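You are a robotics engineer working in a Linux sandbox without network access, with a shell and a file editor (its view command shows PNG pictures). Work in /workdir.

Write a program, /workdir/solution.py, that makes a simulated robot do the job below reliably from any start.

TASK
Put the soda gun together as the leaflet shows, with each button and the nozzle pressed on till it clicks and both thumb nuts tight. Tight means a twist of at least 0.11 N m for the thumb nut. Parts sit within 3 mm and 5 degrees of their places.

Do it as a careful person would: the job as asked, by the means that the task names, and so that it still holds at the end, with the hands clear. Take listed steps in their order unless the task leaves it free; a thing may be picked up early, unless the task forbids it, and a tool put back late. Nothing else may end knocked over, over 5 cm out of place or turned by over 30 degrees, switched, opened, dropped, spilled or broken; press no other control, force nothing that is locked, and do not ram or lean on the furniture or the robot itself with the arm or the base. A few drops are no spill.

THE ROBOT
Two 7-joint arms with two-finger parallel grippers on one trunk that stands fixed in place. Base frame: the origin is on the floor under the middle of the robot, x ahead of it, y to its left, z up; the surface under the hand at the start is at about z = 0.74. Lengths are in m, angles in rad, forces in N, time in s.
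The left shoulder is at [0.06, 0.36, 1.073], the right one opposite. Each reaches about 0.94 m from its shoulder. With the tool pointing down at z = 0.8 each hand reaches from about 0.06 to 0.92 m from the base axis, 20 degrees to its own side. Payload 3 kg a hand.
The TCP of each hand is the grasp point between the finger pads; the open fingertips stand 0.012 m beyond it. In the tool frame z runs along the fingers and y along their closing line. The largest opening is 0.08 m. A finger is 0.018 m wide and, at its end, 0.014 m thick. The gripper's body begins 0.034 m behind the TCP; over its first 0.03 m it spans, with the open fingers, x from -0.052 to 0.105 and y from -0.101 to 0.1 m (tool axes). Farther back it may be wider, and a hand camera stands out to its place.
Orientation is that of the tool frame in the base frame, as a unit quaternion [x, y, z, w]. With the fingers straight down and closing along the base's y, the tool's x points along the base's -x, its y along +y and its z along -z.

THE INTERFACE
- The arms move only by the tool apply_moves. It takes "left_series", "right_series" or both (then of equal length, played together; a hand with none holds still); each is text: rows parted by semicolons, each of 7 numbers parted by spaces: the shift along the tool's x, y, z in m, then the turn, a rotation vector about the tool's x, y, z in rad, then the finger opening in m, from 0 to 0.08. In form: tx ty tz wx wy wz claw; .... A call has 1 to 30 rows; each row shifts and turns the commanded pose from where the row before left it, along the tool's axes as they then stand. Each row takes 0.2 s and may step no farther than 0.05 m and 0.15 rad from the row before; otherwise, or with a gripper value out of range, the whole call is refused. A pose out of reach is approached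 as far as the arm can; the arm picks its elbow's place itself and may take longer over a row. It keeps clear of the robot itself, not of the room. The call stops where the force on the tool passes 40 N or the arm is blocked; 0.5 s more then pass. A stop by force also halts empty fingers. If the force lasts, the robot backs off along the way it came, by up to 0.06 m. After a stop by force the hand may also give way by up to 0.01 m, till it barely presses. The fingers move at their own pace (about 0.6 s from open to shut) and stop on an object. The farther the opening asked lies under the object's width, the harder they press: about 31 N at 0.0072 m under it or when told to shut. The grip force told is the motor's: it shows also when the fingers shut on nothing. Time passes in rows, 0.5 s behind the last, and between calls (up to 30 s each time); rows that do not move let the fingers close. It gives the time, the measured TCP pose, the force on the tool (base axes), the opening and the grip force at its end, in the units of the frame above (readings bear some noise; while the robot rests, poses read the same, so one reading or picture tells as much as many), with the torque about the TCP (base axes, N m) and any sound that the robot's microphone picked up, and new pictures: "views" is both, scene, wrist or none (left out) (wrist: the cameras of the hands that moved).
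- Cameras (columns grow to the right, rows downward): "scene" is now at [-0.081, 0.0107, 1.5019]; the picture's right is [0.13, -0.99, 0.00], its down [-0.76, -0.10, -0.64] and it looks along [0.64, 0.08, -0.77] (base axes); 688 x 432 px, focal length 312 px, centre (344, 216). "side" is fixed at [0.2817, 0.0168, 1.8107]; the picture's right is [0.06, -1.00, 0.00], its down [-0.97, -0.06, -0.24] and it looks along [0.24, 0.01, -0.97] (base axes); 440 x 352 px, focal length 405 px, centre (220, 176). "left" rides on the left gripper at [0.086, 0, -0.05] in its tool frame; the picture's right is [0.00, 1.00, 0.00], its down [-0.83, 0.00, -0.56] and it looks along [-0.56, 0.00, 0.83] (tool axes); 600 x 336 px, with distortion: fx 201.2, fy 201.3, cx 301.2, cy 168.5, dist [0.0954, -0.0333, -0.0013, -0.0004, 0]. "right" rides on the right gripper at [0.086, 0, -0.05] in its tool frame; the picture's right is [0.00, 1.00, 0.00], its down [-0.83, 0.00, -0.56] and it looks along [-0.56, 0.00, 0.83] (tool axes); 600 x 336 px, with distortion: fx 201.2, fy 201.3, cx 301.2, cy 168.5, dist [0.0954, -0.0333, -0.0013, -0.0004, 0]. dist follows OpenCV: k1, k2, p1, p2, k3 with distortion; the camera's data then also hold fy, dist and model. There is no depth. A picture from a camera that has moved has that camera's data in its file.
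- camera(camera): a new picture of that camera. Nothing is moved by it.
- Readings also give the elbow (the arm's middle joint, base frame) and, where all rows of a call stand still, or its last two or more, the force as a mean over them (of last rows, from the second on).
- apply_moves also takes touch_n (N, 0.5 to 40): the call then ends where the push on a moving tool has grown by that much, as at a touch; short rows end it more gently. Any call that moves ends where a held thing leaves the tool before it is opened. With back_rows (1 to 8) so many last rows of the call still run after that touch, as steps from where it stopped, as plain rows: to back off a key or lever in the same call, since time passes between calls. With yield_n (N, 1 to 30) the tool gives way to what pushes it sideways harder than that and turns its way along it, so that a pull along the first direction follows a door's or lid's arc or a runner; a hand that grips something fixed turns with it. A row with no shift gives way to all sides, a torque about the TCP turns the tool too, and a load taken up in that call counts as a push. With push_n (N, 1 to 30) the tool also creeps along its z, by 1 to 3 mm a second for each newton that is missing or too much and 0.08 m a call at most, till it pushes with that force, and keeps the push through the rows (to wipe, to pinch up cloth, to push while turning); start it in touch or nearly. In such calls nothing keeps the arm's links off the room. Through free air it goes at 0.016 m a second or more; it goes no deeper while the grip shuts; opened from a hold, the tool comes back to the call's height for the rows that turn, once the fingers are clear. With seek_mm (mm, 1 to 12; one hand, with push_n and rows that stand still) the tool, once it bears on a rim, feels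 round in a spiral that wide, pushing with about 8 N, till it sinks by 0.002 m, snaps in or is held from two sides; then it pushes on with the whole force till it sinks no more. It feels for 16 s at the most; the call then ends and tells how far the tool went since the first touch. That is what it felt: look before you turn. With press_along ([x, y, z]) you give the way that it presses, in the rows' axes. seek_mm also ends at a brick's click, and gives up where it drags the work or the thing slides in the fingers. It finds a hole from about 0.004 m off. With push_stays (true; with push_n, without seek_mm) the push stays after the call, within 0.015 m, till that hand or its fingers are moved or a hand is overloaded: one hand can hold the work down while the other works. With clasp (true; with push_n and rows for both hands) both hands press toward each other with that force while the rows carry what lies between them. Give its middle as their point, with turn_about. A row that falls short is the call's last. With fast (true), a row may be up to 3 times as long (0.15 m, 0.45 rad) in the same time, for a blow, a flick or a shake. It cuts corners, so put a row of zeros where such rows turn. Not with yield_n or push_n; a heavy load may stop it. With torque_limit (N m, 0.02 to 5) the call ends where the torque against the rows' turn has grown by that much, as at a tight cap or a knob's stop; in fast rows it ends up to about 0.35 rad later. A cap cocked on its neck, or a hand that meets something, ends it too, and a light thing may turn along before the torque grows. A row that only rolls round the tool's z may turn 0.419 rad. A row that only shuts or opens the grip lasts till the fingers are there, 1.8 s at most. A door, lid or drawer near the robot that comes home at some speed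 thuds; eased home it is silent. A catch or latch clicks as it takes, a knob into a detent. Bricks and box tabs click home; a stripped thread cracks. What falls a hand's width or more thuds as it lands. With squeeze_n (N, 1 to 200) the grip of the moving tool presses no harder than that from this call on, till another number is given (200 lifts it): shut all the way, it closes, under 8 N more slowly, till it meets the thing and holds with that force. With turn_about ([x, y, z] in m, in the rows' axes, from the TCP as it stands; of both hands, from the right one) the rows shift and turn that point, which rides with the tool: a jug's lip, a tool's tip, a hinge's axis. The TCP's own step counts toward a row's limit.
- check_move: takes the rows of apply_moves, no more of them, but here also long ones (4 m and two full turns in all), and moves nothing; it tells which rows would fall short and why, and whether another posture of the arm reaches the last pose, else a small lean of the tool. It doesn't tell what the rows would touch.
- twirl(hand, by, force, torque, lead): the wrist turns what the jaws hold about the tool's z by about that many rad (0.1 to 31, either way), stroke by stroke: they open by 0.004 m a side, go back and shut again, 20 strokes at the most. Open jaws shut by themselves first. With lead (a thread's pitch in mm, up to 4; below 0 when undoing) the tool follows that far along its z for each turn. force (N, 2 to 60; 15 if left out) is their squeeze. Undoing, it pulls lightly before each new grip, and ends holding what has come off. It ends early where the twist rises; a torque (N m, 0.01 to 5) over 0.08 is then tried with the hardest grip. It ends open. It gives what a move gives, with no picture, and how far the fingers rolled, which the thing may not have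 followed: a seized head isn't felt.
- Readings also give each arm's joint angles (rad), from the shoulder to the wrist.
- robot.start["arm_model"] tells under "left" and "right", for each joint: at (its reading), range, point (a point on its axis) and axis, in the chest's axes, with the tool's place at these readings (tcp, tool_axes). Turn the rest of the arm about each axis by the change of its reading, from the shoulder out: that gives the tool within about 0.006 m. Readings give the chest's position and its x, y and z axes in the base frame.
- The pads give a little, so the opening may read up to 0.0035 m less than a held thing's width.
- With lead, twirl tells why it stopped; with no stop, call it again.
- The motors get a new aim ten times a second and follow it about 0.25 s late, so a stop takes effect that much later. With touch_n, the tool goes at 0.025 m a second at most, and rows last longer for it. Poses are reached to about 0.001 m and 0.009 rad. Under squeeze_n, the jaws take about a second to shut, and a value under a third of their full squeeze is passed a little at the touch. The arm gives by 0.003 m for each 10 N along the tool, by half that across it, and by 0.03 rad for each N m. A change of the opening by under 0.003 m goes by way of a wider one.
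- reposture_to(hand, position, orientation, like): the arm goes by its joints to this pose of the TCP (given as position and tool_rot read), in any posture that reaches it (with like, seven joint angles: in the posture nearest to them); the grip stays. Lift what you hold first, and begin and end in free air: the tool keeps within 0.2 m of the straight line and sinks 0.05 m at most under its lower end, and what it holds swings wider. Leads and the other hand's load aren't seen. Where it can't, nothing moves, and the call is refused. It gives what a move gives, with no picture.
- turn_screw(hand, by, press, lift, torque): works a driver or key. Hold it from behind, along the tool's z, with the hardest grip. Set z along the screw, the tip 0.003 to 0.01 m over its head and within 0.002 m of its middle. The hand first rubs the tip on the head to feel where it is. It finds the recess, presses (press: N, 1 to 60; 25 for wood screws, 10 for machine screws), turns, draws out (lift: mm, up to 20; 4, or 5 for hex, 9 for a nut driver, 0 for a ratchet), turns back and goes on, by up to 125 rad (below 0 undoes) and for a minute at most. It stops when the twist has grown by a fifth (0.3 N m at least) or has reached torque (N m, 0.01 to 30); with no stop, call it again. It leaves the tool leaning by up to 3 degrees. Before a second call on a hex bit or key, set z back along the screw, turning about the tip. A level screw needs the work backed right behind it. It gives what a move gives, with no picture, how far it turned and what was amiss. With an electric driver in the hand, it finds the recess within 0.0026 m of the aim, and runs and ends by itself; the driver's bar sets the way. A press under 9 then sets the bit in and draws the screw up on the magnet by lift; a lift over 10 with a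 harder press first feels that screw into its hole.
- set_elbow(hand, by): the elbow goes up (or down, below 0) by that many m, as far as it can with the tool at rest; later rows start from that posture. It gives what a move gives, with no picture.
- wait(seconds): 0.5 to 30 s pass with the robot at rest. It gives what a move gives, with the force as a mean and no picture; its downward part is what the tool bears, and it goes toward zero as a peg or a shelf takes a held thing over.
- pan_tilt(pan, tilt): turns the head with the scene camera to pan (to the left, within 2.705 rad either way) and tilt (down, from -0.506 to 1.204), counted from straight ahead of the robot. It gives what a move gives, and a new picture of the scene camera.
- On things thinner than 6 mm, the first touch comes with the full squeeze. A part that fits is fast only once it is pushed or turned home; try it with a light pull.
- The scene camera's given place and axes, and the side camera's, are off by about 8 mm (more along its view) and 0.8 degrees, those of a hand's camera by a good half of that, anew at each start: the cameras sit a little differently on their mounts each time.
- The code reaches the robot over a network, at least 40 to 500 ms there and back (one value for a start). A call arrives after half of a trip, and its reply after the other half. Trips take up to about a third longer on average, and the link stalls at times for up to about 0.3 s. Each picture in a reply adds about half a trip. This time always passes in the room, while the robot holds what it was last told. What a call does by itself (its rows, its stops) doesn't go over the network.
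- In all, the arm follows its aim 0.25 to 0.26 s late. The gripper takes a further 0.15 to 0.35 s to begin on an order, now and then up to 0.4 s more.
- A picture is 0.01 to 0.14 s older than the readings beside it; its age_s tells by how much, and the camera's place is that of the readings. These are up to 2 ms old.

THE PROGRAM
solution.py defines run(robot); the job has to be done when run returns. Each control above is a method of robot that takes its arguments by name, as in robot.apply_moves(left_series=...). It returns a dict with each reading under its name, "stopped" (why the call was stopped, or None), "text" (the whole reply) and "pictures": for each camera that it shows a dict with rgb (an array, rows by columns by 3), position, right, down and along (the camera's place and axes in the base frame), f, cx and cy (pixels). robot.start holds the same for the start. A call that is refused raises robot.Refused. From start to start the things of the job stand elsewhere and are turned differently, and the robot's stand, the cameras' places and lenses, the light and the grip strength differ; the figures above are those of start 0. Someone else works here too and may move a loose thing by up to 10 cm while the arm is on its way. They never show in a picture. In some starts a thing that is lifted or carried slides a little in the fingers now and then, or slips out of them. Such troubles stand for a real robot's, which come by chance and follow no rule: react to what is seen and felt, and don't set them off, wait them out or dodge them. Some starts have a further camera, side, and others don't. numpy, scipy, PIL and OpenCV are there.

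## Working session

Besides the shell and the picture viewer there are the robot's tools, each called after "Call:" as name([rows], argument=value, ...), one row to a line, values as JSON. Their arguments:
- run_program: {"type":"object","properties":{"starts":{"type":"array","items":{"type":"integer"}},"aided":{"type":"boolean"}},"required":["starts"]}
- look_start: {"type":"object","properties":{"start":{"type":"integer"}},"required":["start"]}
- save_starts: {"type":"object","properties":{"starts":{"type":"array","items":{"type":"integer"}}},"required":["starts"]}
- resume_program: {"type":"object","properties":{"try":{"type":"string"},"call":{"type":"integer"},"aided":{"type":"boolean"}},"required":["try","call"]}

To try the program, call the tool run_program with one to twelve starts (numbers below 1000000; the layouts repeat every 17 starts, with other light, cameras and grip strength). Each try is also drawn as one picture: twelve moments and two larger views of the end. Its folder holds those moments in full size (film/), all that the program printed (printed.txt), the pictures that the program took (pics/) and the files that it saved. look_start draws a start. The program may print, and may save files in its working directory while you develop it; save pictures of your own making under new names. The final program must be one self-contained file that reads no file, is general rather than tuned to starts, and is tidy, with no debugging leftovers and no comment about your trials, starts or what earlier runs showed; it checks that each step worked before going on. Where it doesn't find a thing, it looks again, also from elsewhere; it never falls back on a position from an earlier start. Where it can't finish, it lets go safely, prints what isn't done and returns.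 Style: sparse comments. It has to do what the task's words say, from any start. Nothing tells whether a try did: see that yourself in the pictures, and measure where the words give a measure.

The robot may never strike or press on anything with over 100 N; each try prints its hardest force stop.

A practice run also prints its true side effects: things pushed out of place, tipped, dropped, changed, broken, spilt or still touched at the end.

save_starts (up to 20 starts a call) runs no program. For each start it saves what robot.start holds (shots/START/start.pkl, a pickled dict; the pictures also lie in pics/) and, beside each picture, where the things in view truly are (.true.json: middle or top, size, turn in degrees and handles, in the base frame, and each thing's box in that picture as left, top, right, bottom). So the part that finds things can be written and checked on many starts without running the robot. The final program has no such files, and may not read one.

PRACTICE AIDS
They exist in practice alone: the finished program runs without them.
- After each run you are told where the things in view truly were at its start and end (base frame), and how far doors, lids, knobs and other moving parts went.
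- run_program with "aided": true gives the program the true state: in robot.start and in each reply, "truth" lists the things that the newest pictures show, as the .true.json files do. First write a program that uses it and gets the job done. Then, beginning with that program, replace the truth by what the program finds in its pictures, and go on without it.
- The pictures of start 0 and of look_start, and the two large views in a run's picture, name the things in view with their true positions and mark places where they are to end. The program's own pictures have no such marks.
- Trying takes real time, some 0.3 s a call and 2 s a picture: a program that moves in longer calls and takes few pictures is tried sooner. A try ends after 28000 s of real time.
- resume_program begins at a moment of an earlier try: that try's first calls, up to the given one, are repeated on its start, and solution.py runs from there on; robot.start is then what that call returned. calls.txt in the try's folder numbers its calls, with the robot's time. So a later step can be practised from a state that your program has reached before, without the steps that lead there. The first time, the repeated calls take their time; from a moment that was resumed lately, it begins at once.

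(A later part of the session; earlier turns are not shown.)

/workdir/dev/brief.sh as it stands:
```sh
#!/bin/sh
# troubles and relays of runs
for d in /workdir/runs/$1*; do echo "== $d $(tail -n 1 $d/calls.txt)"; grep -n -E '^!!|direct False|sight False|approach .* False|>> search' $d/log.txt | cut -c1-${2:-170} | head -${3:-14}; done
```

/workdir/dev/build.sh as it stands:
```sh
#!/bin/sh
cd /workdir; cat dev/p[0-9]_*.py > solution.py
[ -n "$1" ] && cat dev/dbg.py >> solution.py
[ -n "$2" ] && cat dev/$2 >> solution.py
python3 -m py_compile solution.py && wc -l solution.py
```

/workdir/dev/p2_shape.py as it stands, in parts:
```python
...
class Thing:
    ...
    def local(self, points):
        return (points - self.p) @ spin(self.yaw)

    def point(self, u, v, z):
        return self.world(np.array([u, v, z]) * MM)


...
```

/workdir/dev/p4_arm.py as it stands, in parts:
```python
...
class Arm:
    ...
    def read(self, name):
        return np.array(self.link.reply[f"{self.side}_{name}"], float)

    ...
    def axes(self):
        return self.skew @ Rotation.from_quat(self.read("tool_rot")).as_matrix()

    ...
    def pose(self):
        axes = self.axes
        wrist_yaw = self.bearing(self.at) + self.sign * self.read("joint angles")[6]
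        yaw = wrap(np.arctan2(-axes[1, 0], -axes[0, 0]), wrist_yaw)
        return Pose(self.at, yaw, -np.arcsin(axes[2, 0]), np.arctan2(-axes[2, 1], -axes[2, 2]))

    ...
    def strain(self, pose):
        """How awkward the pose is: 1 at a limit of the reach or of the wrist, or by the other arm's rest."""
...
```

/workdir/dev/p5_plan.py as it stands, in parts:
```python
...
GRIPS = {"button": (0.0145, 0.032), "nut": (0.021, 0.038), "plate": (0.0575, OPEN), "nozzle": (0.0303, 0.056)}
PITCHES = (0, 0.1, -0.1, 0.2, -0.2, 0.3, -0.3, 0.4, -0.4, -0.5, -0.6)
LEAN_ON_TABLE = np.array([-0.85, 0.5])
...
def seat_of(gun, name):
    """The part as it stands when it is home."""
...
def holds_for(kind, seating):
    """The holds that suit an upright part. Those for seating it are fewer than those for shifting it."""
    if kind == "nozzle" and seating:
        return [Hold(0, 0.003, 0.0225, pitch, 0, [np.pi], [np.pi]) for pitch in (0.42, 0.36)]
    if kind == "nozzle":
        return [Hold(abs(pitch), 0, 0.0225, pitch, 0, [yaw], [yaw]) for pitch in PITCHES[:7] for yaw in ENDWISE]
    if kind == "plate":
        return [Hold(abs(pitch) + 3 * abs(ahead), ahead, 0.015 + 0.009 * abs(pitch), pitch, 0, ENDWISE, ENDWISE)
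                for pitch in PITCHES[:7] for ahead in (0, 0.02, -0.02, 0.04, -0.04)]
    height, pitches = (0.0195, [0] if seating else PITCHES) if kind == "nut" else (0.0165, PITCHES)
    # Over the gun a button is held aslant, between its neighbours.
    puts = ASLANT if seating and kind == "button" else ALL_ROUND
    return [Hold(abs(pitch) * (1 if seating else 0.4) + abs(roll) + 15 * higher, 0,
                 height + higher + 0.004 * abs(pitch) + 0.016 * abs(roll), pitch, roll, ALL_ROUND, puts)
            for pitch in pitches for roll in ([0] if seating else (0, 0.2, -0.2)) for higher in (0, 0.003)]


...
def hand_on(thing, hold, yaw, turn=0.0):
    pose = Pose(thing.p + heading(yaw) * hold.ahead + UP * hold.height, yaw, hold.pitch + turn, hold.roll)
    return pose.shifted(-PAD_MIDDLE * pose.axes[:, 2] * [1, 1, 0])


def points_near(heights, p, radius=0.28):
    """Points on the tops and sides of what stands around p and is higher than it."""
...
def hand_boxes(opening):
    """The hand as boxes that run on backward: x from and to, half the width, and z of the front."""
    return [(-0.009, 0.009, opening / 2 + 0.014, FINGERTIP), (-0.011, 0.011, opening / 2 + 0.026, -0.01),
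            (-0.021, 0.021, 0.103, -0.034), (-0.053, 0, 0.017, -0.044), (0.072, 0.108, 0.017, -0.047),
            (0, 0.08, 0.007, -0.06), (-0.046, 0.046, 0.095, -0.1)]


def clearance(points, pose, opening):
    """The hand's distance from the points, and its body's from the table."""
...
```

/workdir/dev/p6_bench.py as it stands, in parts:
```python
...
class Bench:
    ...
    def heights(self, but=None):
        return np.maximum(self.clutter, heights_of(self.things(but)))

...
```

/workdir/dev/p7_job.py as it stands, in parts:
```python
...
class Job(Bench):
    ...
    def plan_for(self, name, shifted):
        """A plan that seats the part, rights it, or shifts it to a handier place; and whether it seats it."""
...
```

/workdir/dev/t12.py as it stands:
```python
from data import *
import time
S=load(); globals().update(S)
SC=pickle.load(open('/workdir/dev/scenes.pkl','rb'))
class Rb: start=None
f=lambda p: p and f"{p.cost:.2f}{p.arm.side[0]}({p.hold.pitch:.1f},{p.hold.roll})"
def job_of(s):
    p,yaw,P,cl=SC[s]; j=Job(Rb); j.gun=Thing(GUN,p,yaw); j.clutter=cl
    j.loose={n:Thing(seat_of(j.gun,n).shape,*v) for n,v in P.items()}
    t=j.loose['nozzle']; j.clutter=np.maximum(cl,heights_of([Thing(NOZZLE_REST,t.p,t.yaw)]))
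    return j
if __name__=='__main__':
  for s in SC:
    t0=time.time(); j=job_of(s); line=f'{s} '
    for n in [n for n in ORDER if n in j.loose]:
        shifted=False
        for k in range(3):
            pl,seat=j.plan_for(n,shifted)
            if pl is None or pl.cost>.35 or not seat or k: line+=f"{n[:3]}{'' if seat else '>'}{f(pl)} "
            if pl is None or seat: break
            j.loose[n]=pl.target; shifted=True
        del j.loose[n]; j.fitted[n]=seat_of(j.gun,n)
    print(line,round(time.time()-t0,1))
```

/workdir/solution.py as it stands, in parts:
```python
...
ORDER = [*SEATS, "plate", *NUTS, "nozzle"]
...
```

View /workdir/v/a.png

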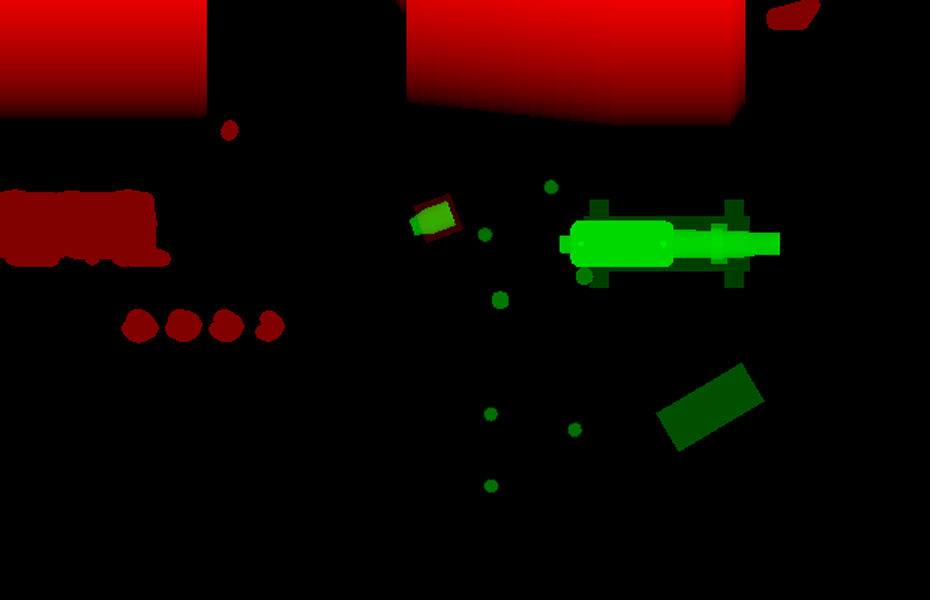

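```bash
cd /workdir/dev && cat > t25.py <<'E'
from t12 import *
j=job_of(30)
for n in ORDER[:-2]:
    j.loose.pop(n,None); j.fitted[n]=seat_of(j.gun,n)
p=j.loose['rear nut']; print(j.gun.local(p.p))
p.p=j.gun.point(52,44,0)
pts=points_near(j.heights('rear nut'),p.p)
def per_box(pose,opening):
    x,y,z=pose.axes.T@(pts-pose.p).T; o=[]
    for back,front,wide,lead in hand_boxes(opening):
        out=np.array([np.maximum(back-x,x-front),abs(y)-wide,z-lead]).clip(0); o.append(round(float(np.sqrt((out**2).sum(0).min()))*1e3,1))
    return o
a=j.arms[0]
for h in holds_for('nut',False):
    if h.roll==0 and abs(h.pitch)>.25:
        c=[(round(float(a.strain(q)),2),round(float(clearance(pts,q,.038))*1e3,1),round(float(q.yaw),2),per_box(q,.038)) for q in [hand_on(p,h,y) for y in ALL_ROUND]]
        print(round(h.cost,2),h.pitch,round(h.height,4),max(c,key=lambda x:x[1]))
print(j.plan_for('rear nut',False)[0])
E
python3 t25.py
```

```text
[0.0504 0.0429 0.0005]
0.12 0.3 0.0207 (0.05, 0.0, 0.0, [0.8, 8.4, 5.8, 0.0, 80.2, 33.7, 40.9])
0.16 0.3 0.0237 (0.05, 0.0, 0.0, [3.7, 8.4, 6.3, 0.0, 81.7, 34.1, 43.5])
0.12 -0.3 0.0207 (0.05, 0.0, 0.0, [0.0, 0.0, 0.0, 0.0, 68.2, 3.1, 13.5])
0.16 -0.3 0.0237 (0.05, 0.0, 0.0, [0.0, 0.0, 0.0, 0.0, 69.1, 6.1, 16.3])
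0.16 0.4 0.0211 (0.05, 0.5, 0.0, [0.5, 10.1, 10.2, 0.7, 79.0, 39.7, 48.6])
0.21 0.4 0.0241 (0.05, 2.5, 0.0, [3.5, 10.3, 10.3, 2.5, 80.2, 39.9, 50.9])
0.16 -0.4 0.0211 (0.08, 0.0, 0.0, [0.0, 0.0, 0.0, 0.0, 62.4, 0.0, 11.6])
0.21 -0.4 0.0241 (0.07, 0.5, 2.97, [1.7, 7.7, 7.6, 30.7, 0.5, 8.6, 50.0])
0.2 -0.5 0.0215 (0.3, 1.0, 3.14, [1.0, 11.9, 14.7, 37.8, 2.3, 13.1, 56.7])
0.24 -0.5 0.0245 (0.3, 3.5, 3.14, [3.5, 12.0, 14.6, 37.9, 5.3, 15.7, 58.7])
0.24 -0.6 0.0219 (0.4, 0.9, 2.97, [0.9, 11.1, 16.4, 39.3, 6.9, 20.2, 64.1])
0.28 -0.6 0.0249 (0.61, 3.0, 3.14, [3.0, 13.8, 19.0, 42.0, 10.3, 23.1, 66.8])
Plan(cost=np.float64(0.8111631709705676), arm=<Arm object at 0x7f982fddf8c0>, hold=Hold(cost=0.20500000000000002, ahead=0, height=0.0241, pitch=0.4, roll=0, takes=array([0.    , 0.1745, 0.3491, 0.5236, 0.6981, 0.8727, 1.0472, 1.2217, 1.3963, 1.5708, 1.7453, 1.9199, 2.0944, 2.2689, 2.4435, 2.618 , 2.7925, 2.9671, 3.1416, 3.3161, 3.4907, 3.6652, 3.8397, 4.0143,
       4.1888, 4.3633, 4.5379, 4.7124, 4.8869, 5.0615, 5.236 , 5.4105, 5.5851, 5.7596, 5.9341, 6.1087]), puts=array([0.    , 0.1745, 0.3491, 0.5236, 0.6981, 0.8727, 1.0472, 1.2217, 1.3963, 1.5708, 1.7453, 1.9199, 2.0944, 2.2689, 2.4435, 2.618 , 2.7925, 2.9671, 3.1416, 3.3161, 3.4907, 3.6652, 3.8397, 4.0143,
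       4.1888, 4.3633, 4.5379, 4.7124, 4.8869, 5.0615, 5.236 , 5.4105, 5.5851, 5.7596, 5.9341, 6.1087]), turn=0.0), take=Pose(p=array([ 0.6877, -0.0786,  0.7636]), yaw=np.float64(0.03567688911516237), pitch=0.4, roll=0), put=Pose(p=array([0.5961, 0.    , 0.7641]), yaw=np.float64(6.282508699455138), pitch=0.4, roll=0), target=<Thing object at 0x7f982e695550>)
```

```bash
cd /workdir && python3 - <<'E'
def sub(path, old, new):
    s=open(path).read(); assert s.count(old)==1,(path,old[:40],s.count(old)); open(path,'w').write(s.replace(old,new))
sub('dev/p5_plan.py','0.4, -0.4, -0.5, -0.6)','0.4, -0.4, 0.5, -0.5, -0.6)')
sub('dev/p5_plan.py','''            for pitch in pitches for roll in ([0] if seating else (0, 0.2, -0.2)) for higher in (0, 0.003)]''',
'''            for pitch in pitches for roll in ([0] if seating else (0, 0.2, -0.2))
            for higher in ((0, 0.003) if seating else (0, 0.003, 0.005))]''')
E
cd dev && python3 t12.py | grep '>\|None'; cd .. && dev/build.sh dbg
```

```text
18 red0.47l(0.3,0) gre0.50r(0.1,0) whi0.37l(0.2,0) ora>0.17l(0.1,0) ora0.12r(0.0,0) noz0.42l(0.4,0)  3.0
20 fro>0.10r(0.0,0) fro0.13l(0.0,0) rea>0.11l(0.0,0) rea0.29r(0.0,0)  2.2
21 blu>0.15l(0.0,0) blu0.12r(0.0,0) fro>0.34r(0.3,0) fro0.15r(0.0,0) noz0.40l(0.4,0)  3.6
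25 rea>0.66r(-0.6,0) rea0.13r(0.0,0) noz0.41l(0.4,0)  5.7
26 blu>0.76l(-0.4,0.2) blu0.11r(0.0,0) noz0.44l(0.4,0)  4.5
30 yel0.73r(-0.2,0) reaNone noz0.42l(0.4,0)  6.1
33 ora>0.52l(0.1,-0.2) ora0.17r(0.0,0) noz0.41l(0.4,0)  4.8
1193 solution.py
```

Call:
run_program(starts=[20,25,29,30,26,19], aided=true)

```text
start 20: the program ran to its end; ended at 1283 s after 419 calls; force stops 0; side effects: none; picture: runs/018_start20/film.png
truly, at the start (base frame, m): button plate middle [0.577, -0.021, 0.744], turned -23.0 degrees; red button middle [0.848, 0.22, 0.748], turned 34.0 degrees; green button middle [0.576, 0.141, 0.748], turned -97.0 degrees; blue button middle [0.692, 0.071, 0.748], turned 176.0 degrees; yellow button middle [0.669, 0.286, 0.748], turned -98.0 degrees; white button middle [0.853, 0.344, 0.748], turned -116.0 degrees; orange button middle [0.733, 0.154, 0.748], turned -53.0 degrees; thumb nut middle [0.683, 0.154, 0.75], turned -160.0 degrees; thumb nut middle [0.614, -0.304, 0.75], turned 64.0 degrees; nozzle middle [0.761, 0.242, 0.765], turned -164.0 degrees; nozzle rest middle [0.765, 0.234, 0.747], turned -67.0 degrees; yellow dasher middle [0.673, 0.493, 0.776], turned 90.0 degrees
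truly, at the end (base frame, m): button plate middle [0.783, 0.021, 0.81], turned -90.0 degrees; red button middle [0.796, 0.046, 0.816], turned -20.0 degrees; green button middle [0.796, 0.02, 0.816], turned -108.0 degrees; blue button middle [0.796, -0.006, 0.816], turned 172.0 degrees; yellow button middle [0.77, 0.046, 0.816], turned -122.0 degrees; white button middle [0.77, 0.02, 0.816], turned -150.0 degrees; orange button middle [0.77, -0.006, 0.816], turned -75.0 degrees; thumb nut middle [0.783, 0.075, 0.825], turned 154.0 degrees; thumb nut middle [0.783, -0.035, 0.825], turned 57.0 degrees; nozzle middle [0.783, 0.115, 0.787], turned 37.0 degrees
red: the left arm was stopped: stopped in row 9 (left hand): the held thing left the tool; the commanded pose is now the measured one
plate: the left arm was stopped: stopped in row 10 (left hand): the held thing left the tool; the commanded pose is now the measured one
plate: the left arm was stopped: stopped in row 5 (left hand): the held thing left the tool; the commanded pose is now the measured one
The soda gun is assembled.
gun [782.8, 20.5] 90.07 cpu 33

start 25: the program ran to its end; ended at 1127 s after 376 calls; force stops 0; side effects: none; picture: runs/018_start25/film.png
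truly, at the start (base frame, m): button plate middle [0.561, -0.222, 0.744], turned 126.0 degrees; red button middle [0.678, 0.044, 0.748], turned 122.0 degrees; green button middle [0.459, 0.004, 0.748], turned -177.0 degrees; blue button middle [0.418, 0.092, 0.748], turned 64.0 degrees; yellow button middle [0.411, 0.006, 0.748], turned -11.0 degrees; white button middle [0.551, -0.006, 0.748], turned 54.0 degrees; orange button middle [0.532, 0.202, 0.748], turned 87.0 degrees; thumb nut middle [0.646, 0.003, 0.75], turned 99.0 degrees; thumb nut middle [0.539, -0.094, 0.75], turned 24.0 degrees; nozzle middle [0.611, 0.149, 0.765], turned -163.0 degrees; nozzle rest middle [0.615, 0.141, 0.747], turned -66.0 degrees; yellow dasher middle [0.573, 0.393, 0.776], turned 90.0 degrees; dust cap middle [0.658, 0.405, 0.75], turned 90.0 degrees; red dasher middle [0.573, 0.451, 0.776], turned 90.0 degrees; dust cap middle [0.718, 0.405, 0.75], turned 90.0 degrees; drying block middle [0.573, 0.48, 0.75], turned -90.0 degrees
truly, at the end (base frame, m): button plate middle [0.683, -0.079, 0.81], turned -90.0 degrees; red button middle [0.696, -0.054, 0.816], turned 126.0 degrees; green button middle [0.696, -0.08, 0.816], turned -155.0 degrees; blue button middle [0.696, -0.106, 0.816], turned 74.0 degrees; yellow button middle [0.67, -0.054, 0.816], turned -26.0 degrees; white button middle [0.67, -0.08, 0.816], turned 71.0 degrees; orange button middle [0.67, -0.106, 0.816], turned 79.0 degrees; thumb nut middle [0.683, -0.025, 0.825], turned 59.0 degrees; thumb nut middle [0.683, -0.135, 0.825], turned 43.0 degrees; nozzle middle [0.683, 0.015, 0.787], turned 2.0 degrees; yellow dasher middle [0.573, 0.393, 0.776], turned 90.0 degrees; red dasher middle [0.573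, 0.451, 0.776], turned 90.0 degrees; purple dasher middle [0.573, 0.509, 0.776], turned 90.0 degrees; drying block middle [0.573, 0.48, 0.75], turned -90.0 degrees
plate: the right arm was stopped: stopped (right hand): the held thing left the tool; the commanded pose is now the measured one
The soda gun is assembled.
gun [683.9, -79.7] 89.9 cpu 32

start 29: the program ran to its end; ended at 999 s after 316 calls; force stops 0; side effects: none; picture: runs/018_start29/film.png
truly, at the start (base frame, m): button plate middle [0.475, -0.258, 0.744], turned 167.0 degrees; red button middle [0.586, -0.115, 0.748], turned -85.0 degrees; green button middle [0.585, -0.268, 0.748], turned 24.0 degrees; blue button middle [0.597, -0.157, 0.748], turned -100.0 degrees; yellow button middle [0.526, 0.135, 0.748], turned 134.0 degrees; white button middle [0.79, 0.063, 0.748], turned -151.0 degrees; orange button middle [0.582, 0.145, 0.748], turned -137.0 degrees; thumb nut middle [0.801, -0.108, 0.75], turned -53.0 degrees; thumb nut middle [0.671, -0.365, 0.75], turned 173.0 degrees; nozzle middle [0.583, 0.034, 0.765], turned -162.0 degrees; nozzle rest middle [0.587, 0.026, 0.747], turned -64.0 degrees
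truly, at the end (base frame, m): button plate middle [0.683, -0.081, 0.81], turned -90.0 degrees; red button middle [0.696, -0.054, 0.816], turned -15.0 degrees; green button middle [0.696, -0.08, 0.816], turned 58.0 degrees; blue button middle [0.696, -0.106, 0.816], turned -37.0 degrees; yellow button middle [0.67, -0.054, 0.816], turned 126.0 degrees; white button middle [0.67, -0.08, 0.816], turned 176.0 degrees; orange button middle [0.67, -0.106, 0.816], turned -140.0 degrees; thumb nut middle [0.683, -0.025, 0.825], turned -57.0 degrees; thumb nut middle [0.683, -0.135, 0.825], turned 148.0 degrees; nozzle middle [0.683, 0.015, 0.787], turned -33.0 degrees; yellow dasher middle [0.573, 0.393, 0.776], turned 90.0 degrees; red dasher middle [0.573, 0.451, 0.776], turned 90.0 degrees; purple dasher middle [0.573, 0.509, 0.776], turned 90.0 degrees; drying block middle [0.573, 0.48, 0.75], turned -90.0 degrees
plate: the right arm was stopped: stopped in row 5 (right hand): the held thing left the tool; the commanded pose is now the measured one
The soda gun is assembled.
gun [683.4, -79.8] 90.0 cpu 26

start 30: the program ran to its end; ended at 1194 s after 425 calls; force stops 0; side effects: none; picture: runs/018_start30/film.png
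truly, at the start (base frame, m): button plate middle [0.515, -0.248, 0.744], turned -59.0 degrees; red button middle [0.41, 0.044, 0.748], turned -38.0 degrees; green button middle [0.506, 0.045, 0.748], turned 91.0 degrees; blue button middle [0.484, -0.068, 0.748], turned 30.0 degrees; yellow button middle [0.807, -0.035, 0.748], turned -18.0 degrees; white button middle [0.745, 0.052, 0.748], turned 123.0 degrees; thumb nut middle [0.689, -0.078, 0.75], turned 139.0 degrees; thumb nut middle [0.658, 0.033, 0.75], turned 40.0 degrees; nozzle middle [0.765, 0.124, 0.765], turned -167.0 degrees; nozzle rest middle [0.768, 0.115, 0.747], turned -69.0 degrees; yellow dasher middle [0.623, 0.343, 0.776], turned 90.0 degrees; dust cap middle [0.708, 0.355, 0.75], turned 90.0 degrees; red dasher middle [0.623, 0.401, 0.776], turned 90.0 degrees; dust cap middle [0.768, 0.355, 0.75], turned 90.0 degrees; dust cap middle [0.708, 0.415, 0.75], turned 90.0 degrees; drying block middle [0.623, 0.43, 0.75], turned -90.0 degrees
truly, at the end (base frame, m): button plate middle [0.733, -0.13, 0.81], turned -90.0 degrees; red button middle [0.746, -0.104, 0.816], turned -56.0 degrees; green button middle [0.746, -0.13, 0.816], turned 76.0 degrees; blue button middle [0.746, -0.156, 0.816], turned 24.0 degrees; yellow button middle [0.72, -0.104, 0.816], turned -150.0 degrees; white button middle [0.72, -0.13, 0.816], turned 121.0 degrees; orange button middle [0.72, -0.156, 0.816], turned 100.0 degrees; thumb nut middle [0.733, -0.185, 0.825], turned -134.0 degrees; thumb nut middle [0.733, -0.075, 0.825], turned -16.0 degrees; nozzle middle [0.733, -0.035, 0.787], turned 40.0 degrees; red dasher middle [0.623, 0.401, 0.776], turned 90.0 degrees; yellow dasher middle [0.623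, 0.343, 0.776], turned 90.0 degrees; purple dasher middle [0.623, 0.459, 0.776], turned 90.0 degrees
rear nut: the right arm was stopped: stopped in row 7 (right hand): the held thing left the tool; the commanded pose is now the measured one
The soda gun is assembled.
gun [732.6, -130.1] 89.97 cpu 47

start 26: the program ran to its end; ended at 1089 s after 304 calls; force stops 1, the hardest at 40 N; side effects: none; picture: runs/018_start26/film.png
truly, at the start (base frame, m): button plate middle [0.439, -0.29, 0.744], turned -123.0 degrees; red button middle [0.596, -0.006, 0.748], turned 113.0 degrees; green button middle [0.588, -0.091, 0.748], turned -98.0 degrees; blue button middle [0.785, -0.042, 0.748], turned 135.0 degrees; yellow button middle [0.616, 0.041, 0.748], turned 130.0 degrees; white button middle [0.663, -0.18, 0.748], turned -124.0 degrees; orange button middle [0.445, -0.049, 0.748], turned -73.0 degrees; thumb nut middle [0.707, -0.376, 0.75], turned -97.0 degrees; thumb nut middle [0.626, -0.136, 0.75], turned -159.0 degrees; nozzle middle [0.683, 0.111, 0.765], turned 177.0 degrees; nozzle rest middle [0.684, 0.102, 0.747], turned -85.0 degrees; yellow dasher middle [0.623, 0.343, 0.776], turned 90.0 degrees; dust cap middle [0.708, 0.355, 0.75], turned 90.0 degrees; leaflet middle [0.966, -0.045, 0.873], turned -91.0 degrees; dust cap middle [0.768, 0.355, 0.75], turned 90.0 degrees; red dasher middle [0.623, 0.401, 0.776], turned 90.0 degrees
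truly, at the end (base frame, m): button plate middle [0.733, -0.131, 0.81], turned -90.0 degrees; red button middle [0.746, -0.104, 0.816], turned 120.0 degrees; green button middle [0.746, -0.13, 0.816], turned -43.0 degrees; blue button middle [0.746, -0.156, 0.816], turned -25.0 degrees; yellow button middle [0.72, -0.104, 0.816], turned 66.0 degrees; white button middle [0.72, -0.13, 0.816], turned -82.0 degrees; orange button middle [0.72, -0.156, 0.816], turned -83.0 degrees; thumb nut middle [0.733, -0.185, 0.825], turned 175.0 degrees; thumb nut middle [0.733, -0.075, 0.825], turned -65.0 degrees; nozzle middle [0.733, -0.035, 0.787], turned -102.0 degrees; red dasher middle [0.623, 0.401, 0.776], turned 90.0 degrees; yellow dasher middle [0.623, 0.343, 0.776], turned 90.0 degrees; purple dasher middle [0.623, 0.459, 0.776], turned 90.0 degrees
The soda gun is assembled.
gun [733.2, -130.6] 89.94 cpu 27

start 19: the program ran to its end; ended at 1106 s after 360 calls; force stops 0; side effects: none; picture: runs/018_start19/film.png
truly, at the start (base frame, m): button plate middle [0.696, -0.253, 0.744], turned -37.0 degrees; red button middle [0.491, 0.177, 0.748], turned 142.0 degrees; green button middle [0.77, 0.117, 0.748], turned 55.0 degrees; blue button middle [0.555, 0.14, 0.748], turned -62.0 degrees; yellow button middle [0.583, 0.256, 0.748], turned 28.0 degrees; white button middle [0.586, 0.363, 0.748], turned -154.0 degrees; orange button middle [0.528, -0.002, 0.748], turned -70.0 degrees; thumb nut middle [0.614, 0.035, 0.75], turned -108.0 degrees; thumb nut middle [0.691, 0.159, 0.75], turned -23.0 degrees; nozzle middle [0.723, 0.255, 0.765], turned -177.0 degrees; nozzle rest middle [0.724, 0.246, 0.747], turned -79.0 degrees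; yellow dasher middle [0.623, 0.493, 0.776], turned 90.0 degrees; red dasher middle [0.623, 0.551, 0.776], turned 90.0 degrees; dust cap middle [0.708, 0.505, 0.75], turned 90.0 degrees
truly, at the end (base frame, m): button plate middle [0.733, 0.02, 0.81], turned -90.0 degrees; red button middle [0.746, 0.046, 0.816], turned 134.0 degrees; green button middle [0.746, 0.02, 0.816], turned -102.0 degrees; blue button middle [0.746, -0.006, 0.816], turned -64.0 degrees; yellow button middle [0.72, 0.046, 0.816], turned 17.0 degrees; white button middle [0.72, 0.02, 0.816], turned 147.0 degrees; orange button middle [0.72, -0.006, 0.816], turned -67.0 degrees; thumb nut middle [0.733, -0.035, 0.825], turned 168.0 degrees; thumb nut middle [0.733, 0.075, 0.825], turned -30.0 degrees; nozzle middle [0.733, 0.115, 0.787], turned 10.0 degrees
The soda gun is assembled.
gun [733.5, 19.4] 89.99 cpu 34
```

```bash
cd /workdir && dev/build.sh && cp solution.py dev/good1.py; dev/brief.sh 018 150 20 | grep -v '!! \(mount\|set_down\)'; grep -n -B4 -A3 'force on\|40 N' runs/018_start26/log.txt | cut -c1-200 | head -30
```

```text
1123 solution.py
== /workdir/runs/018_start19 360 1105.5 s reposture_to
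349:<< approach rear nut False
358:<< sight False 
359:>> search rear nut
380:<< plan_for rear nut cost 0.35 right (0.0, 0.0167, 0.4008, 0.0, -1.0821) take [593.5, 76.5, 16.7] 6.18 put [596.4, 2.7, 16.7] 2.09 direct False
== /workdir/runs/018_start20 419 1283.0 s reposture_to
81:>> search red
105:<< plan_for red cost 0.49 left (0.0, 0.0148, 0.1, 0.0, 0.0) take [825.1, 155.1, 14.8] 6.76 put [450.0, 0.5, 14.8] 4.71 direct False
336:>> search plate
386:>> search plate
== /workdir/runs/018_start25 376 1126.8 s reposture_to
282:>> search plate
345:<< plan_for front nut cost 0.53 right (0.0, 0.0211, -0.4, 0.0, 0.0) take [646.2, 4.7, 21.1] 2.26 put [577.3, 1.8, 21.1] 1.92 direct False
434:<< approach rear nut False
450:<< approach rear nut False
== /workdir/runs/018_start26 304 1089.3 s reposture_to
120:<< plan_for blue cost 0.72 left (0.0, 0.0213, -0.4, 0.2, 0.0) take [784.7, -40.6, 21.3] 1.33 put [559.3, -1.7, 21.3] 4.89 direct False
== /workdir/runs/018_start29 316 998.4 s reposture_to
271:>> search plate
== /workdir/runs/018_start30 425 1193.6 s reposture_to
109:<< approach green False
118:<< sight False 
119:>> search green
275:<< plan_for orange cost 0.92 right (0.0, 0.0247, 0.0, -0.2, 0.0) take [798.7, -174.6, 24.7] 0.22 put [596.3, -0.9, 24.7] 6.63 direct False
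412:<< plan_for rear nut cost 0.82 right (0.0, 0.0261, 0.4, 0.0, 0.0) take [686.7, -78.2, 26.1] -0.04 put [596.1, 0.0, 26.1] 6.28 direct False
454:<< approach rear nut False
480:>> search rear nut
139-#103 t216 l apply 1 {'views': 'wrist'} p[783.5, -39.9, 50.4] F[-0.9, -0.1, -0.2] w31.8 j0.1 e0.22  
140-<< approach blue True
141->> grasp blue
142-#104 t218 l apply 2 {'touch_n': 8} p[784.3, -39.6, 22.2] F[0.2, 0.6, 0.2] w31.8 j0.1 e0.22  
143:#105 t220 l apply 3  p[785.4, -39.6, 24.2] F[0.1, 0.4, 1.1] w14.2 j0.1 e0.22  e tool passed its limit at 40 N (the readings are from after the stop)
144->> set_down
145-#106 t221 l apply 4  p[785.0, -40.8, 140.5] F[-0.1, -0.4, 0.2] w14.2 j0.0 e0.23  
146-#107 t223 l apply 7  p[748.9, -18.1, 140.4] F[0.3, 0.2, -0.2] w14.2 j-0.2 e0.20  
147-#108 t227 l repos 1  p[748.6, -19.4, 140.2] F[-0.1, 0.2, 0.0] w14.2 j0.0 e0.21  
148-#109 t230 l apply 11  p[557.8, 0.0, 139.2] F[0.2, 0.9, -0.3] w14.2 j0.0 e0.20  
149-#110 t232 l apply 4  p[559.3, -2.4, 47.4] F[0.2, 0.2, 0.0] w14.2 j0.0 e0.19  
150:#111 t233 l apply 6 {'touch_n': 4} p[559.5, -2.3, 24.4] F[0.3, -0.7, 0.8] w14.2 j0.0 e0.18  w 4 (left hand): the force on the tool changed by as much as was asked
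151-#112 t235 l apply 3  p[559.5, -2.3, 24.4] F[0.1, -0.6, 0.7] w31.9 j0.0 e0.18  
152-#113 t236 l apply 3  p[559.9, -0.8, 64.1] F[-0.3, 0.0, 0.0] w31.9 j0.0 e0.19  
153->> plan_for blue
--
303-   fit plate 0.79 [0.3, 0.6, 0.5] 0.08
304-#218 t420 r apply 2 {'touch_n': 6} p[732.7, -130.2, 102.3] F[0.1, 0.2, -0.5] w57.9 j0.2 e-0.30  
305-#219 t421 r apply 2 {'touch_n': 6} p[732.9, -129.3, 100.8] F[0.1, 0.3, -1.0] w57.9 j0.2 e-0.30  
306-#220 t422 r apply 2 {'touch_n': 6} p[732.7, -130.2, 101.6] F[-0.3, 0.6, -1.0] w57.9 j0.2 e-0.30  
307:#221 t424 r apply 4 {'touch_n': 5} p[732.5, -130.7, 79.4] F[0.4, -0.1, -0.4] w57.9 j0.2 e-0.30   4 (right hand): the force on the tool changed by as much as was asked
308-#222 t425 r apply 3  p[732.5, -130.7, 79.5] F[-0.2, -0.8, 0.9] w71.7 j0.2 e-0.30  
309-#223 t427 r apply 3  p[731.9, -130.4, 118.1] F[-0.3, -0.4, 0.7] w71.7 j0.2 e-0.30  
310->> plan_for front nut
```

View /workdir/runs/018_start30/film.png

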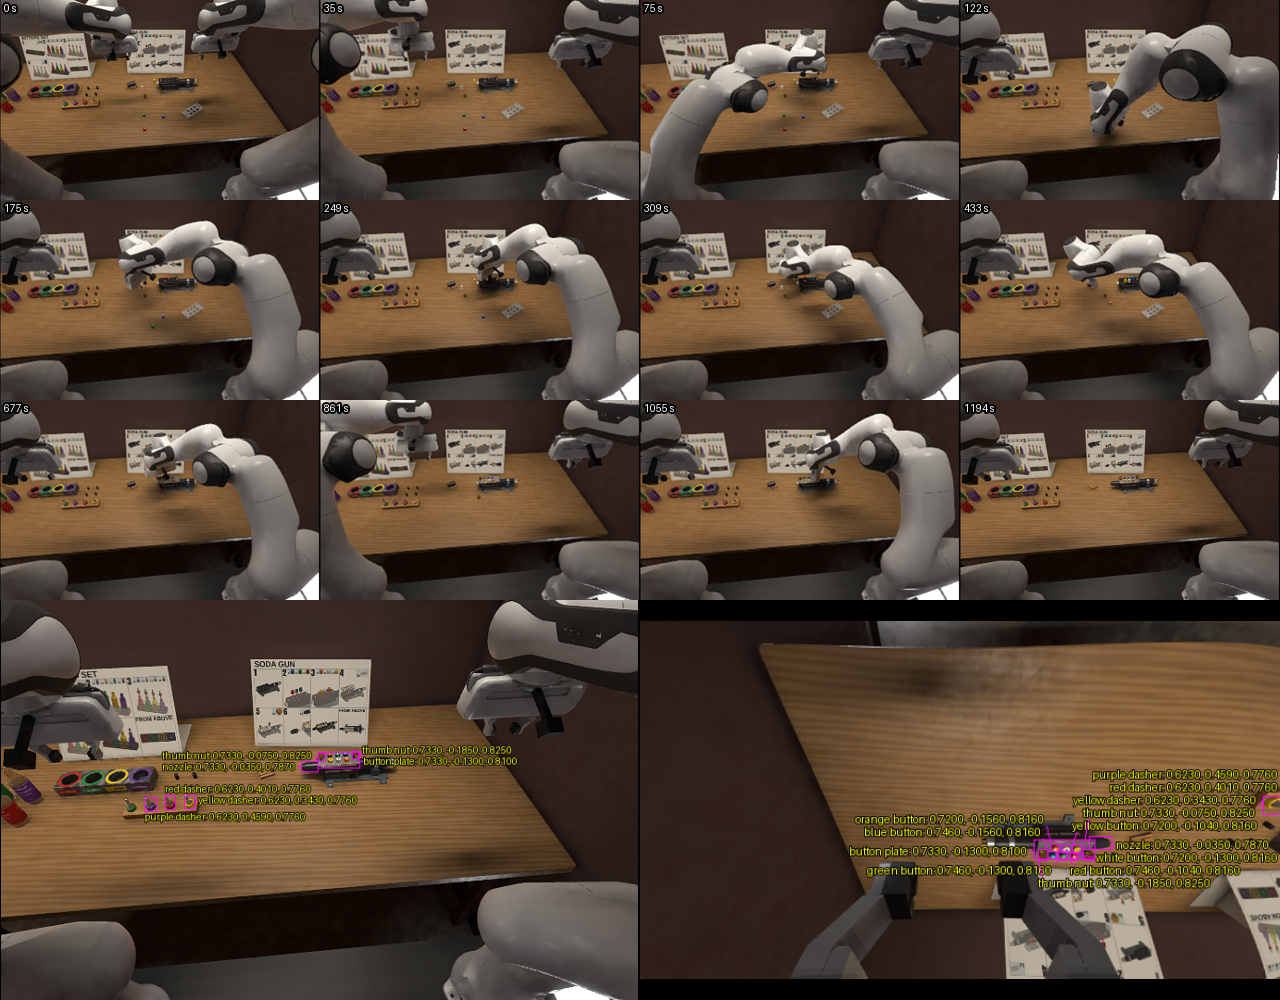

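```bash
cd /workdir && sed -n '336,425p' runs/018_start19/log.txt | cut -c1-165 | grep -v "F\[.\{3,4\}, .\{3,4\}, .\{3,4\}\] w38.. j.* *$" ; echo; sed -n '74,135p' runs/018_start20/log.txt | grep -v '^#' | cut -c1-170
```

```text
#247 t673 r apply 1 {'views': 'wrist'} p[716.1, 52.5, 138.0] F[-0.6, -1.0, -0.4] w37.7 j0.3 e-0.23  
   truth thumb nut [0.733, 0.075, 0.825] tilt 0 yaw -30.0
#248 t676 r apply 10  p[679.7, -62.5, 138.6] F[0.3, -0.5, -0.2] w37.7 j0.3 e-0.29  
#249 t677 r apply 1 {'views': 'wrist'} p[679.7, -62.5, 138.6] F[-0.2, -0.3, 0.6] w37.7 j0.3 e-0.28  
<< sight True [614.3, 35.2, 0.0] yaw 3 tilt 0
>> approach rear nut
#250 t679 r apply 9  p[615.2, 35.9, 139.2] F[-0.1, -1.0, -0.1] w37.7 j0.4 e-0.26  
#251 t681 r repos 1  p[614.9, 35.5, 138.8] F[0.0, -0.7, -1.0] w37.7 j0.0 e-0.22  
#252 t682 r apply 3  p[615.1, 35.3, 98.5] F[-0.6, 0.0, 0.0] w37.7 j0.0 e-0.21  
#253 t685 r apply 3 {'touch_n': 8} p[613.8, 35.5, 47.1] F[0.0, 0.1, -0.9] w37.7 j0.0 e-0.20  
#254 t686 r apply 2 {'touch_n': 8} p[613.9, 36.6, 48.1] F[0.7, 0.5, -0.2] w37.7 j0.0 e-0.20  
#255 t687 r apply 1 {'views': 'wrist'} p[613.9, 36.6, 48.0] F[0.5, 0.6, 0.5] w37.7 j0.0 e-0.20  
   truth thumb nut [0.599, 0.076, 0.75] tilt 62 yaw 72.0
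<< approach rear nut False
>> plan_for rear nut
<< plan_for rear nut cost 0.16 right (0.0, 0.0195, 0.0, 0.0, 0.0) take [614.3, 35.2, 19.5] 0.39 put [733.4, -35.6, 94.5] 6.98 direct True
>> sight rear nut
#256 t689 r apply 4  p[611.9, 36.1, 140.6] F[0.2, 0.2, 0.7] w37.7 j0.0 e-0.22  
#257 t692 r apply 15  p[715.9, 52.8, 138.9] F[0.4, 0.1, -0.1] w37.7 j-0.1 e-0.20  
#258 t693 r apply 1 {'views': 'wrist'} p[716.0, 52.9, 139.0] F[-0.3, 0.0, -0.5] w37.7 j-0.1 e-0.20  
#259 t696 r apply 10  p[680.9, -64.5, 138.4] F[0.6, -0.4, -1.0] w37.7 j-0.0 e-0.24  
#260 t697 r apply 1 {'views': 'wrist'} p[680.8, -64.3, 138.4] F[0.2, 1.0, 0.3] w37.7 j-0.0 e-0.24  
<< sight False 
>> search rear nut
#261 t700 r apply 11  p[519.5, -249.9, 289.3] F[0.6, -0.2, -0.1] w37.7 j-0.1 e-0.33  
#262 t701 r apply 1 {'views': 'wrist'} p[519.6, -249.5, 289.1] F[-0.3, -0.4, 0.0] w37.7 j-0.1 e-0.33  
#263 t703 r apply 7  p[520.2, -16.7, 291.4] F[1.0, -0.2, -0.1] w37.7 j0.0 e-0.26  
#264 t704 r apply 1 {'views': 'wrist'} p[520.3, -16.8, 291.5] F[-0.3, 0.2, 0.1] w37.7 j0.0 e-0.26  
#265 t706 r apply 7  p[678.7, -40.7, 287.1] F[0.0, 0.0, -0.5] w37.7 j-0.0 e-0.24  
#266 t707 r apply 1 {'views': 'wrist'} p[678.6, -40.5, 287.5] F[0.0, 0.1, -0.2] w37.7 j-0.0 e-0.24  
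#267 t709 r apply 7  p[679.5, -251.7, 289.7] F[-0.1, 0.0, 0.4] w37.7 j-0.1 e-0.31  
#268 t710 r apply 1 {'views': 'wrist'} p[679.6, -251.6, 289.8] F[-0.1, -0.2, 0.8] w37.7 j-0.1 e-0.31  
#269 t712 r apply 3  p[638.8, -257.9, 320.2] F[-0.5, 0.0, 0.5] w37.7 j-0.1 e-0.32  
#270 t714 r repos 1  p[399.5, -389.7, 409.1] F[-0.2, -0.4, 0.0] w37.7 j-0.0 e-0.35  
#271 t717 l apply 11  p[519.0, 249.3, 289.6] F[0.6, -0.6, 0.2] w37.8 j0.2 e0.34  
#272 t718 l apply 1 {'views': 'wrist'} p[519.0, 249.5, 289.6] F[-0.8, 0.0, -1.1] w37.8 j0.2 e0.34  
#273 t720 l apply 7  p[520.6, 20.3, 288.6] F[0.1, 0.1, 1.0] w37.8 j0.3 e0.28  
#274 t721 l apply 1 {'views': 'wrist'} p[520.3, 20.2, 288.6] F[0.6, 1.4, -0.5] w37.8 j0.3 e0.28  
#275 t723 l apply 7  p[679.7, 39.9, 292.0] F[0.2, 0.0, 0.2] w37.8 j0.2 e0.26  
#276 t724 l apply 1 {'views': 'wrist'} p[679.6, 40.0, 292.4] F[0.0, -0.7, -0.6] w37.8 j0.2 e0.26  
#277 t727 l apply 7  p[678.5, 249.9, 291.6] F[-0.2, -0.2, 0.3] w37.8 j0.2 e0.34  
#278 t728 l apply 1 {'views': 'wrist'} p[678.7, 250.1, 291.7] F[-0.5, -0.7, 0.5] w37.8 j0.2 e0.34  
<< search [595.4, 76.3, -0.0] yaw 174 tilt 62
>> plan_for rear nut
<< plan_for rear nut cost 0.35 right (0.0, 0.0167, 0.4008, 0.0, -1.0821) take [593.5, 76.5, 16.7] 6.18 put [596.4, 2.7, 16.7] 2.09 direct False
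>> sight rear nut
#279 t734 l apply 3  p[636.1, 257.9, 321.0] F[0.5, -1.6, 1.5] w37.8 j0.2 e0.35  
#280 t737 l repos 1  p[399.1, 389.9, 410.2] F[-0.6, -0.2, -0.2] w37.8 j0.0 e0.35  
#281 t743 r apply 24  p[683.6, 93.6, 136.5] F[0.2, -0.9, 0.1] w37.7 j0.3 e-0.21  
#282 t744 r apply 1 {'views': 'wrist'} p[683.6, 93.7, 136.9] F[-0.5, -0.4, 0.9] w37.7 j0.3 e-0.21  
#283 t746 r apply 10  p[668.6, -16.5, 141.2] F[0.3, 0.1, 0.0] w37.7 j0.4 e-0.27  
#284 t747 r apply 1 {'views': 'wrist'} p[668.4, -16.1, 141.2] F[0.4, -0.1, 0.2] w37.7 j0.4 e-0.27  
<< sight True [595.3, 76.2, -0.0] yaw 173 tilt 62
>> approach rear nut
#285 t752 r apply 11  p[593.2, 77.0, 138.2] F[0.2, -0.4, -0.6] w37.7 j0.1 e-0.21  
#286 t753 r apply 3  p[593.8, 75.3, 95.9] F[-0.2, -1.0, -0.9] w37.7 j0.1 e-0.20  
#287 t756 r apply 3 {'touch_n': 8} p[593.0, 79.8, 46.8] F[-0.3, 0.5, -0.4] w37.7 j0.0 e-0.18  
#288 t757 r apply 2 {'touch_n': 8} p[592.9, 76.4, 45.8] F[-1.2, 0.4, 0.5] w37.7 j0.0 e-0.18  
#289 t758 r apply 1 {'views': 'wrist'} p[592.9, 76.5, 45.7] F[0.0, -0.6, -0.8] w37.7 j0.0 e-0.18  
<< approach rear nut True
>> grasp rear nut
#290 t760 r apply 2 {'touch_n': 8} p[593.3, 77.0, 15.8] F[0.3, -0.2, 0.0] w37.7 j-0.0 e-0.17  
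#291 t762 r apply 3  p[593.3, 76.9, 15.8] F[-0.3, -0.4, 0.6] w20.6 j-0.0 e-0.17  
>> set_down
#292 t763 r apply 5  p[592.4, 78.9, 139.1] F[0.3, -0.3, 0.2] w20.6 j0.1 e-0.21  
#293 t765 r apply 4  p[594.5, 75.6, 138.6] F[0.7, 0.2, -0.1] w20.6 j0.3 e-0.23  
#294 t769 r repos 1  p[593.1, 77.1, 138.9] F[-0.3, -0.2, 0.0] w20.6 j0.0 e-0.20  
#295 t771 r apply 9  p[596.5, 2.8, 140.1] F[-0.3, -0.2, -0.6] w20.6 j-0.3 e-0.16  
#296 t773 r apply 4  p[595.4, 3.9, 41.0] F[0.1, 0.5, -0.7] w20.6 j-0.3 e-0.13  
#297 t775 r apply 6 {'touch_n': 4} p[596.4, 4.2, 18.8] F[-0.3, 0.1, -0.5] w20.6 j-0.3 e-0.13   4 (right hand): the force on the tool changed by as much as was asked
#298 t776 r apply 3  p[596.4, 4.2, 18.8] F[0.7, 0.2, -1.3] w37.7 j-0.3 e-0.13  
#299 t778 r apply 3  p[596.3, 3.5, 57.8] F[0.9, -0.6, -0.2] w37.7 j-0.3 e-0.13  
>> plan_for rear nut
<< plan_for rear nut cost 0.14 right (0.0, 0.0195, 0.0, 0.0, 0.0) take [598.0, 0.0, 19.5] 6.98 put [733.4, -35.6, 94.5] 6.98 direct True
>> sight rear nut
#300 t779 r apply 4  p[597.4, 2.9, 139.0] F[-0.2, 0.4, 0.0] w37.7 j-0.3 e-0.16  
#301 t781 r apply 6  p[596.5, 3.7, 140.0] F[-0.2, 0.6, 0.4] w37.7 j0.0 e-0.23  
#302 t786 r repos 1  p[596.6, 3.6, 139.6] F[-0.1, 0.1, -0.3] w37.7 j-0.0 e-0.23  
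#303 t788 r apply 7  p[714.6, 23.5, 138.5] F[-0.1, -0.4, 0.2] w37.7 j0.1 e-0.23  
#304 t789 r apply 1 {'views': 'wrist'} p[714.6, 23.6, 138.8] F[0.5, 0.5, 0.0] w37.7 j0.1 e-0.22  
   truth thumb nut [0.598, 0.002, 0.75] tilt 0 yaw -172.0
#305 t792 r apply 12  p[694.8, -67.5, 138.9] F[-0.2, -0.1, 0.2] w37.7 j0.2 e-0.26  
#306 t793 r apply 1 {'views': 'wrist'} p[694.8, -67.3, 138.8] F[-0.1, -0.5, -0.2] w37.7 j0.2 e-0.26  
<< sight True [597.8, 1.6, -0.0] yaw -3 tilt 0
>> approach rear nut
#307 t797 r apply 8  p[597.4, 0.8, 139.7] F[-0.2, 0.6, 1.1] w37.7 j0.3 e-0.26  
#308 t798 r apply 3  p[597.3, 2.0, 97.9] F[0.4, -0.4, 0.3] w37.7 j0.2 e-0.25  
#309 t801 r apply 3 {'touch_n': 8} p[597.0, 1.8, 48.8] F[0.0, 0.0, -0.7] w37.7 j0.2 e-0.24  
#310 t802 r apply 1 {'views': 'wrist'} p[597.0, 1.7, 48.9] F[0.4, 1.0, -0.2] w37.7 j0.2 e-0.24  
<< approach rear nut True

>> mount_button
!! mount_button the left arm was stopped: stopped in row 9 (left hand): the held thing left the tool; the commanded pose is now the measured one
>> search red
   truth red button [0.831, 0.158, 0.748] tilt 0 yaw 38.0
<< search [825.5, 155.3, -0.0] yaw -153 tilt 96
>> plan_for red
<< plan_for red cost 0.49 left (0.0, 0.0148, 0.1, 0.0, 0.0) take [825.1, 155.1, 14.8] 6.76 put [450.0, 0.5, 14.8] 4.71 direct False
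>> sight red
<< sight True [830.6, 158.5, 0.0] yaw -8 tilt 0
>> plan_for red
<< plan_for red cost 0.32 left (0.0, 0.0169, 0.1, 0.0, 0.0) take [830.1, 158.4, 16.9] 0.22 put [795.4, 46.8, 84.4] 5.50 direct True
>> sight red
<< sight True [830.5, 158.3, 0.0] yaw 7 tilt 0
>> approach red
<< approach red True
>> grasp red
```

```bash
cd /workdir; ls; ls dev; wc -l dev/p*.py solution.py; cat dev/build.sh; cat dev/brief.sh
```

```text
__pycache__
dev
pics
runs
shots
solution.py
start0
v
ba.py
base.py
brief.sh
build.sh
data.py
dbg.py
e1.py
e10.py
e11.py
e2.py
e3.py
e4.py
e5.py
e6.py
e7.py
e8.py
e9.py
geo.py
good1.py
gun0.pkl
gun0b.pkl
guns.pkl
ik.py
m0_6.npy
m0_9.npy
meas.py
meas2.py
mont.py
old
p0_head.py
p1_view.py
p2_shape.py
p3_find.py
p4_arm.py
p5_plan.py
p6_bench.py
p7_job.py
scenes.pkl
stances.pkl
t1.py
t10.py
t11.py
t12.py
t13.py
t14.py
t15.py
t16.py
t17.py
t18.py
t19.py
t2.py
t20.py
t21.py
t22.py
t23.py
t24.py
t25.py
t3.py
t4.py
t5.py
t6.py
t7.py
t8.py
t9.py
    50 dev/p0_head.py
    91 dev/p1_view.py
   203 dev/p2_shape.py
   134 dev/p3_find.py
   170 dev/p4_arm.py
   128 dev/p5_plan.py
   154 dev/p6_bench.py
   193 dev/p7_job.py
  1123 solution.py
  2246 total
#!/bin/sh
cd /workdir; cat dev/p[0-9]_*.py > solution.py
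[ -n "$1" ] && cat dev/dbg.py >> solution.py
[ -n "$2" ] && cat dev/$2 >> solution.py
python3 -m py_compile solution.py && wc -l solution.py
#!/bin/sh
# troubles and relays of runs
for d in /workdir/runs/$1*; do echo "== $d $(tail -n 1 $d/calls.txt)"; grep -n -E '^!!|direct False|sight False|approach .* False|>> search' $d/log.txt | cut -c1-${2:-170} | head -${3:-14}; done
```

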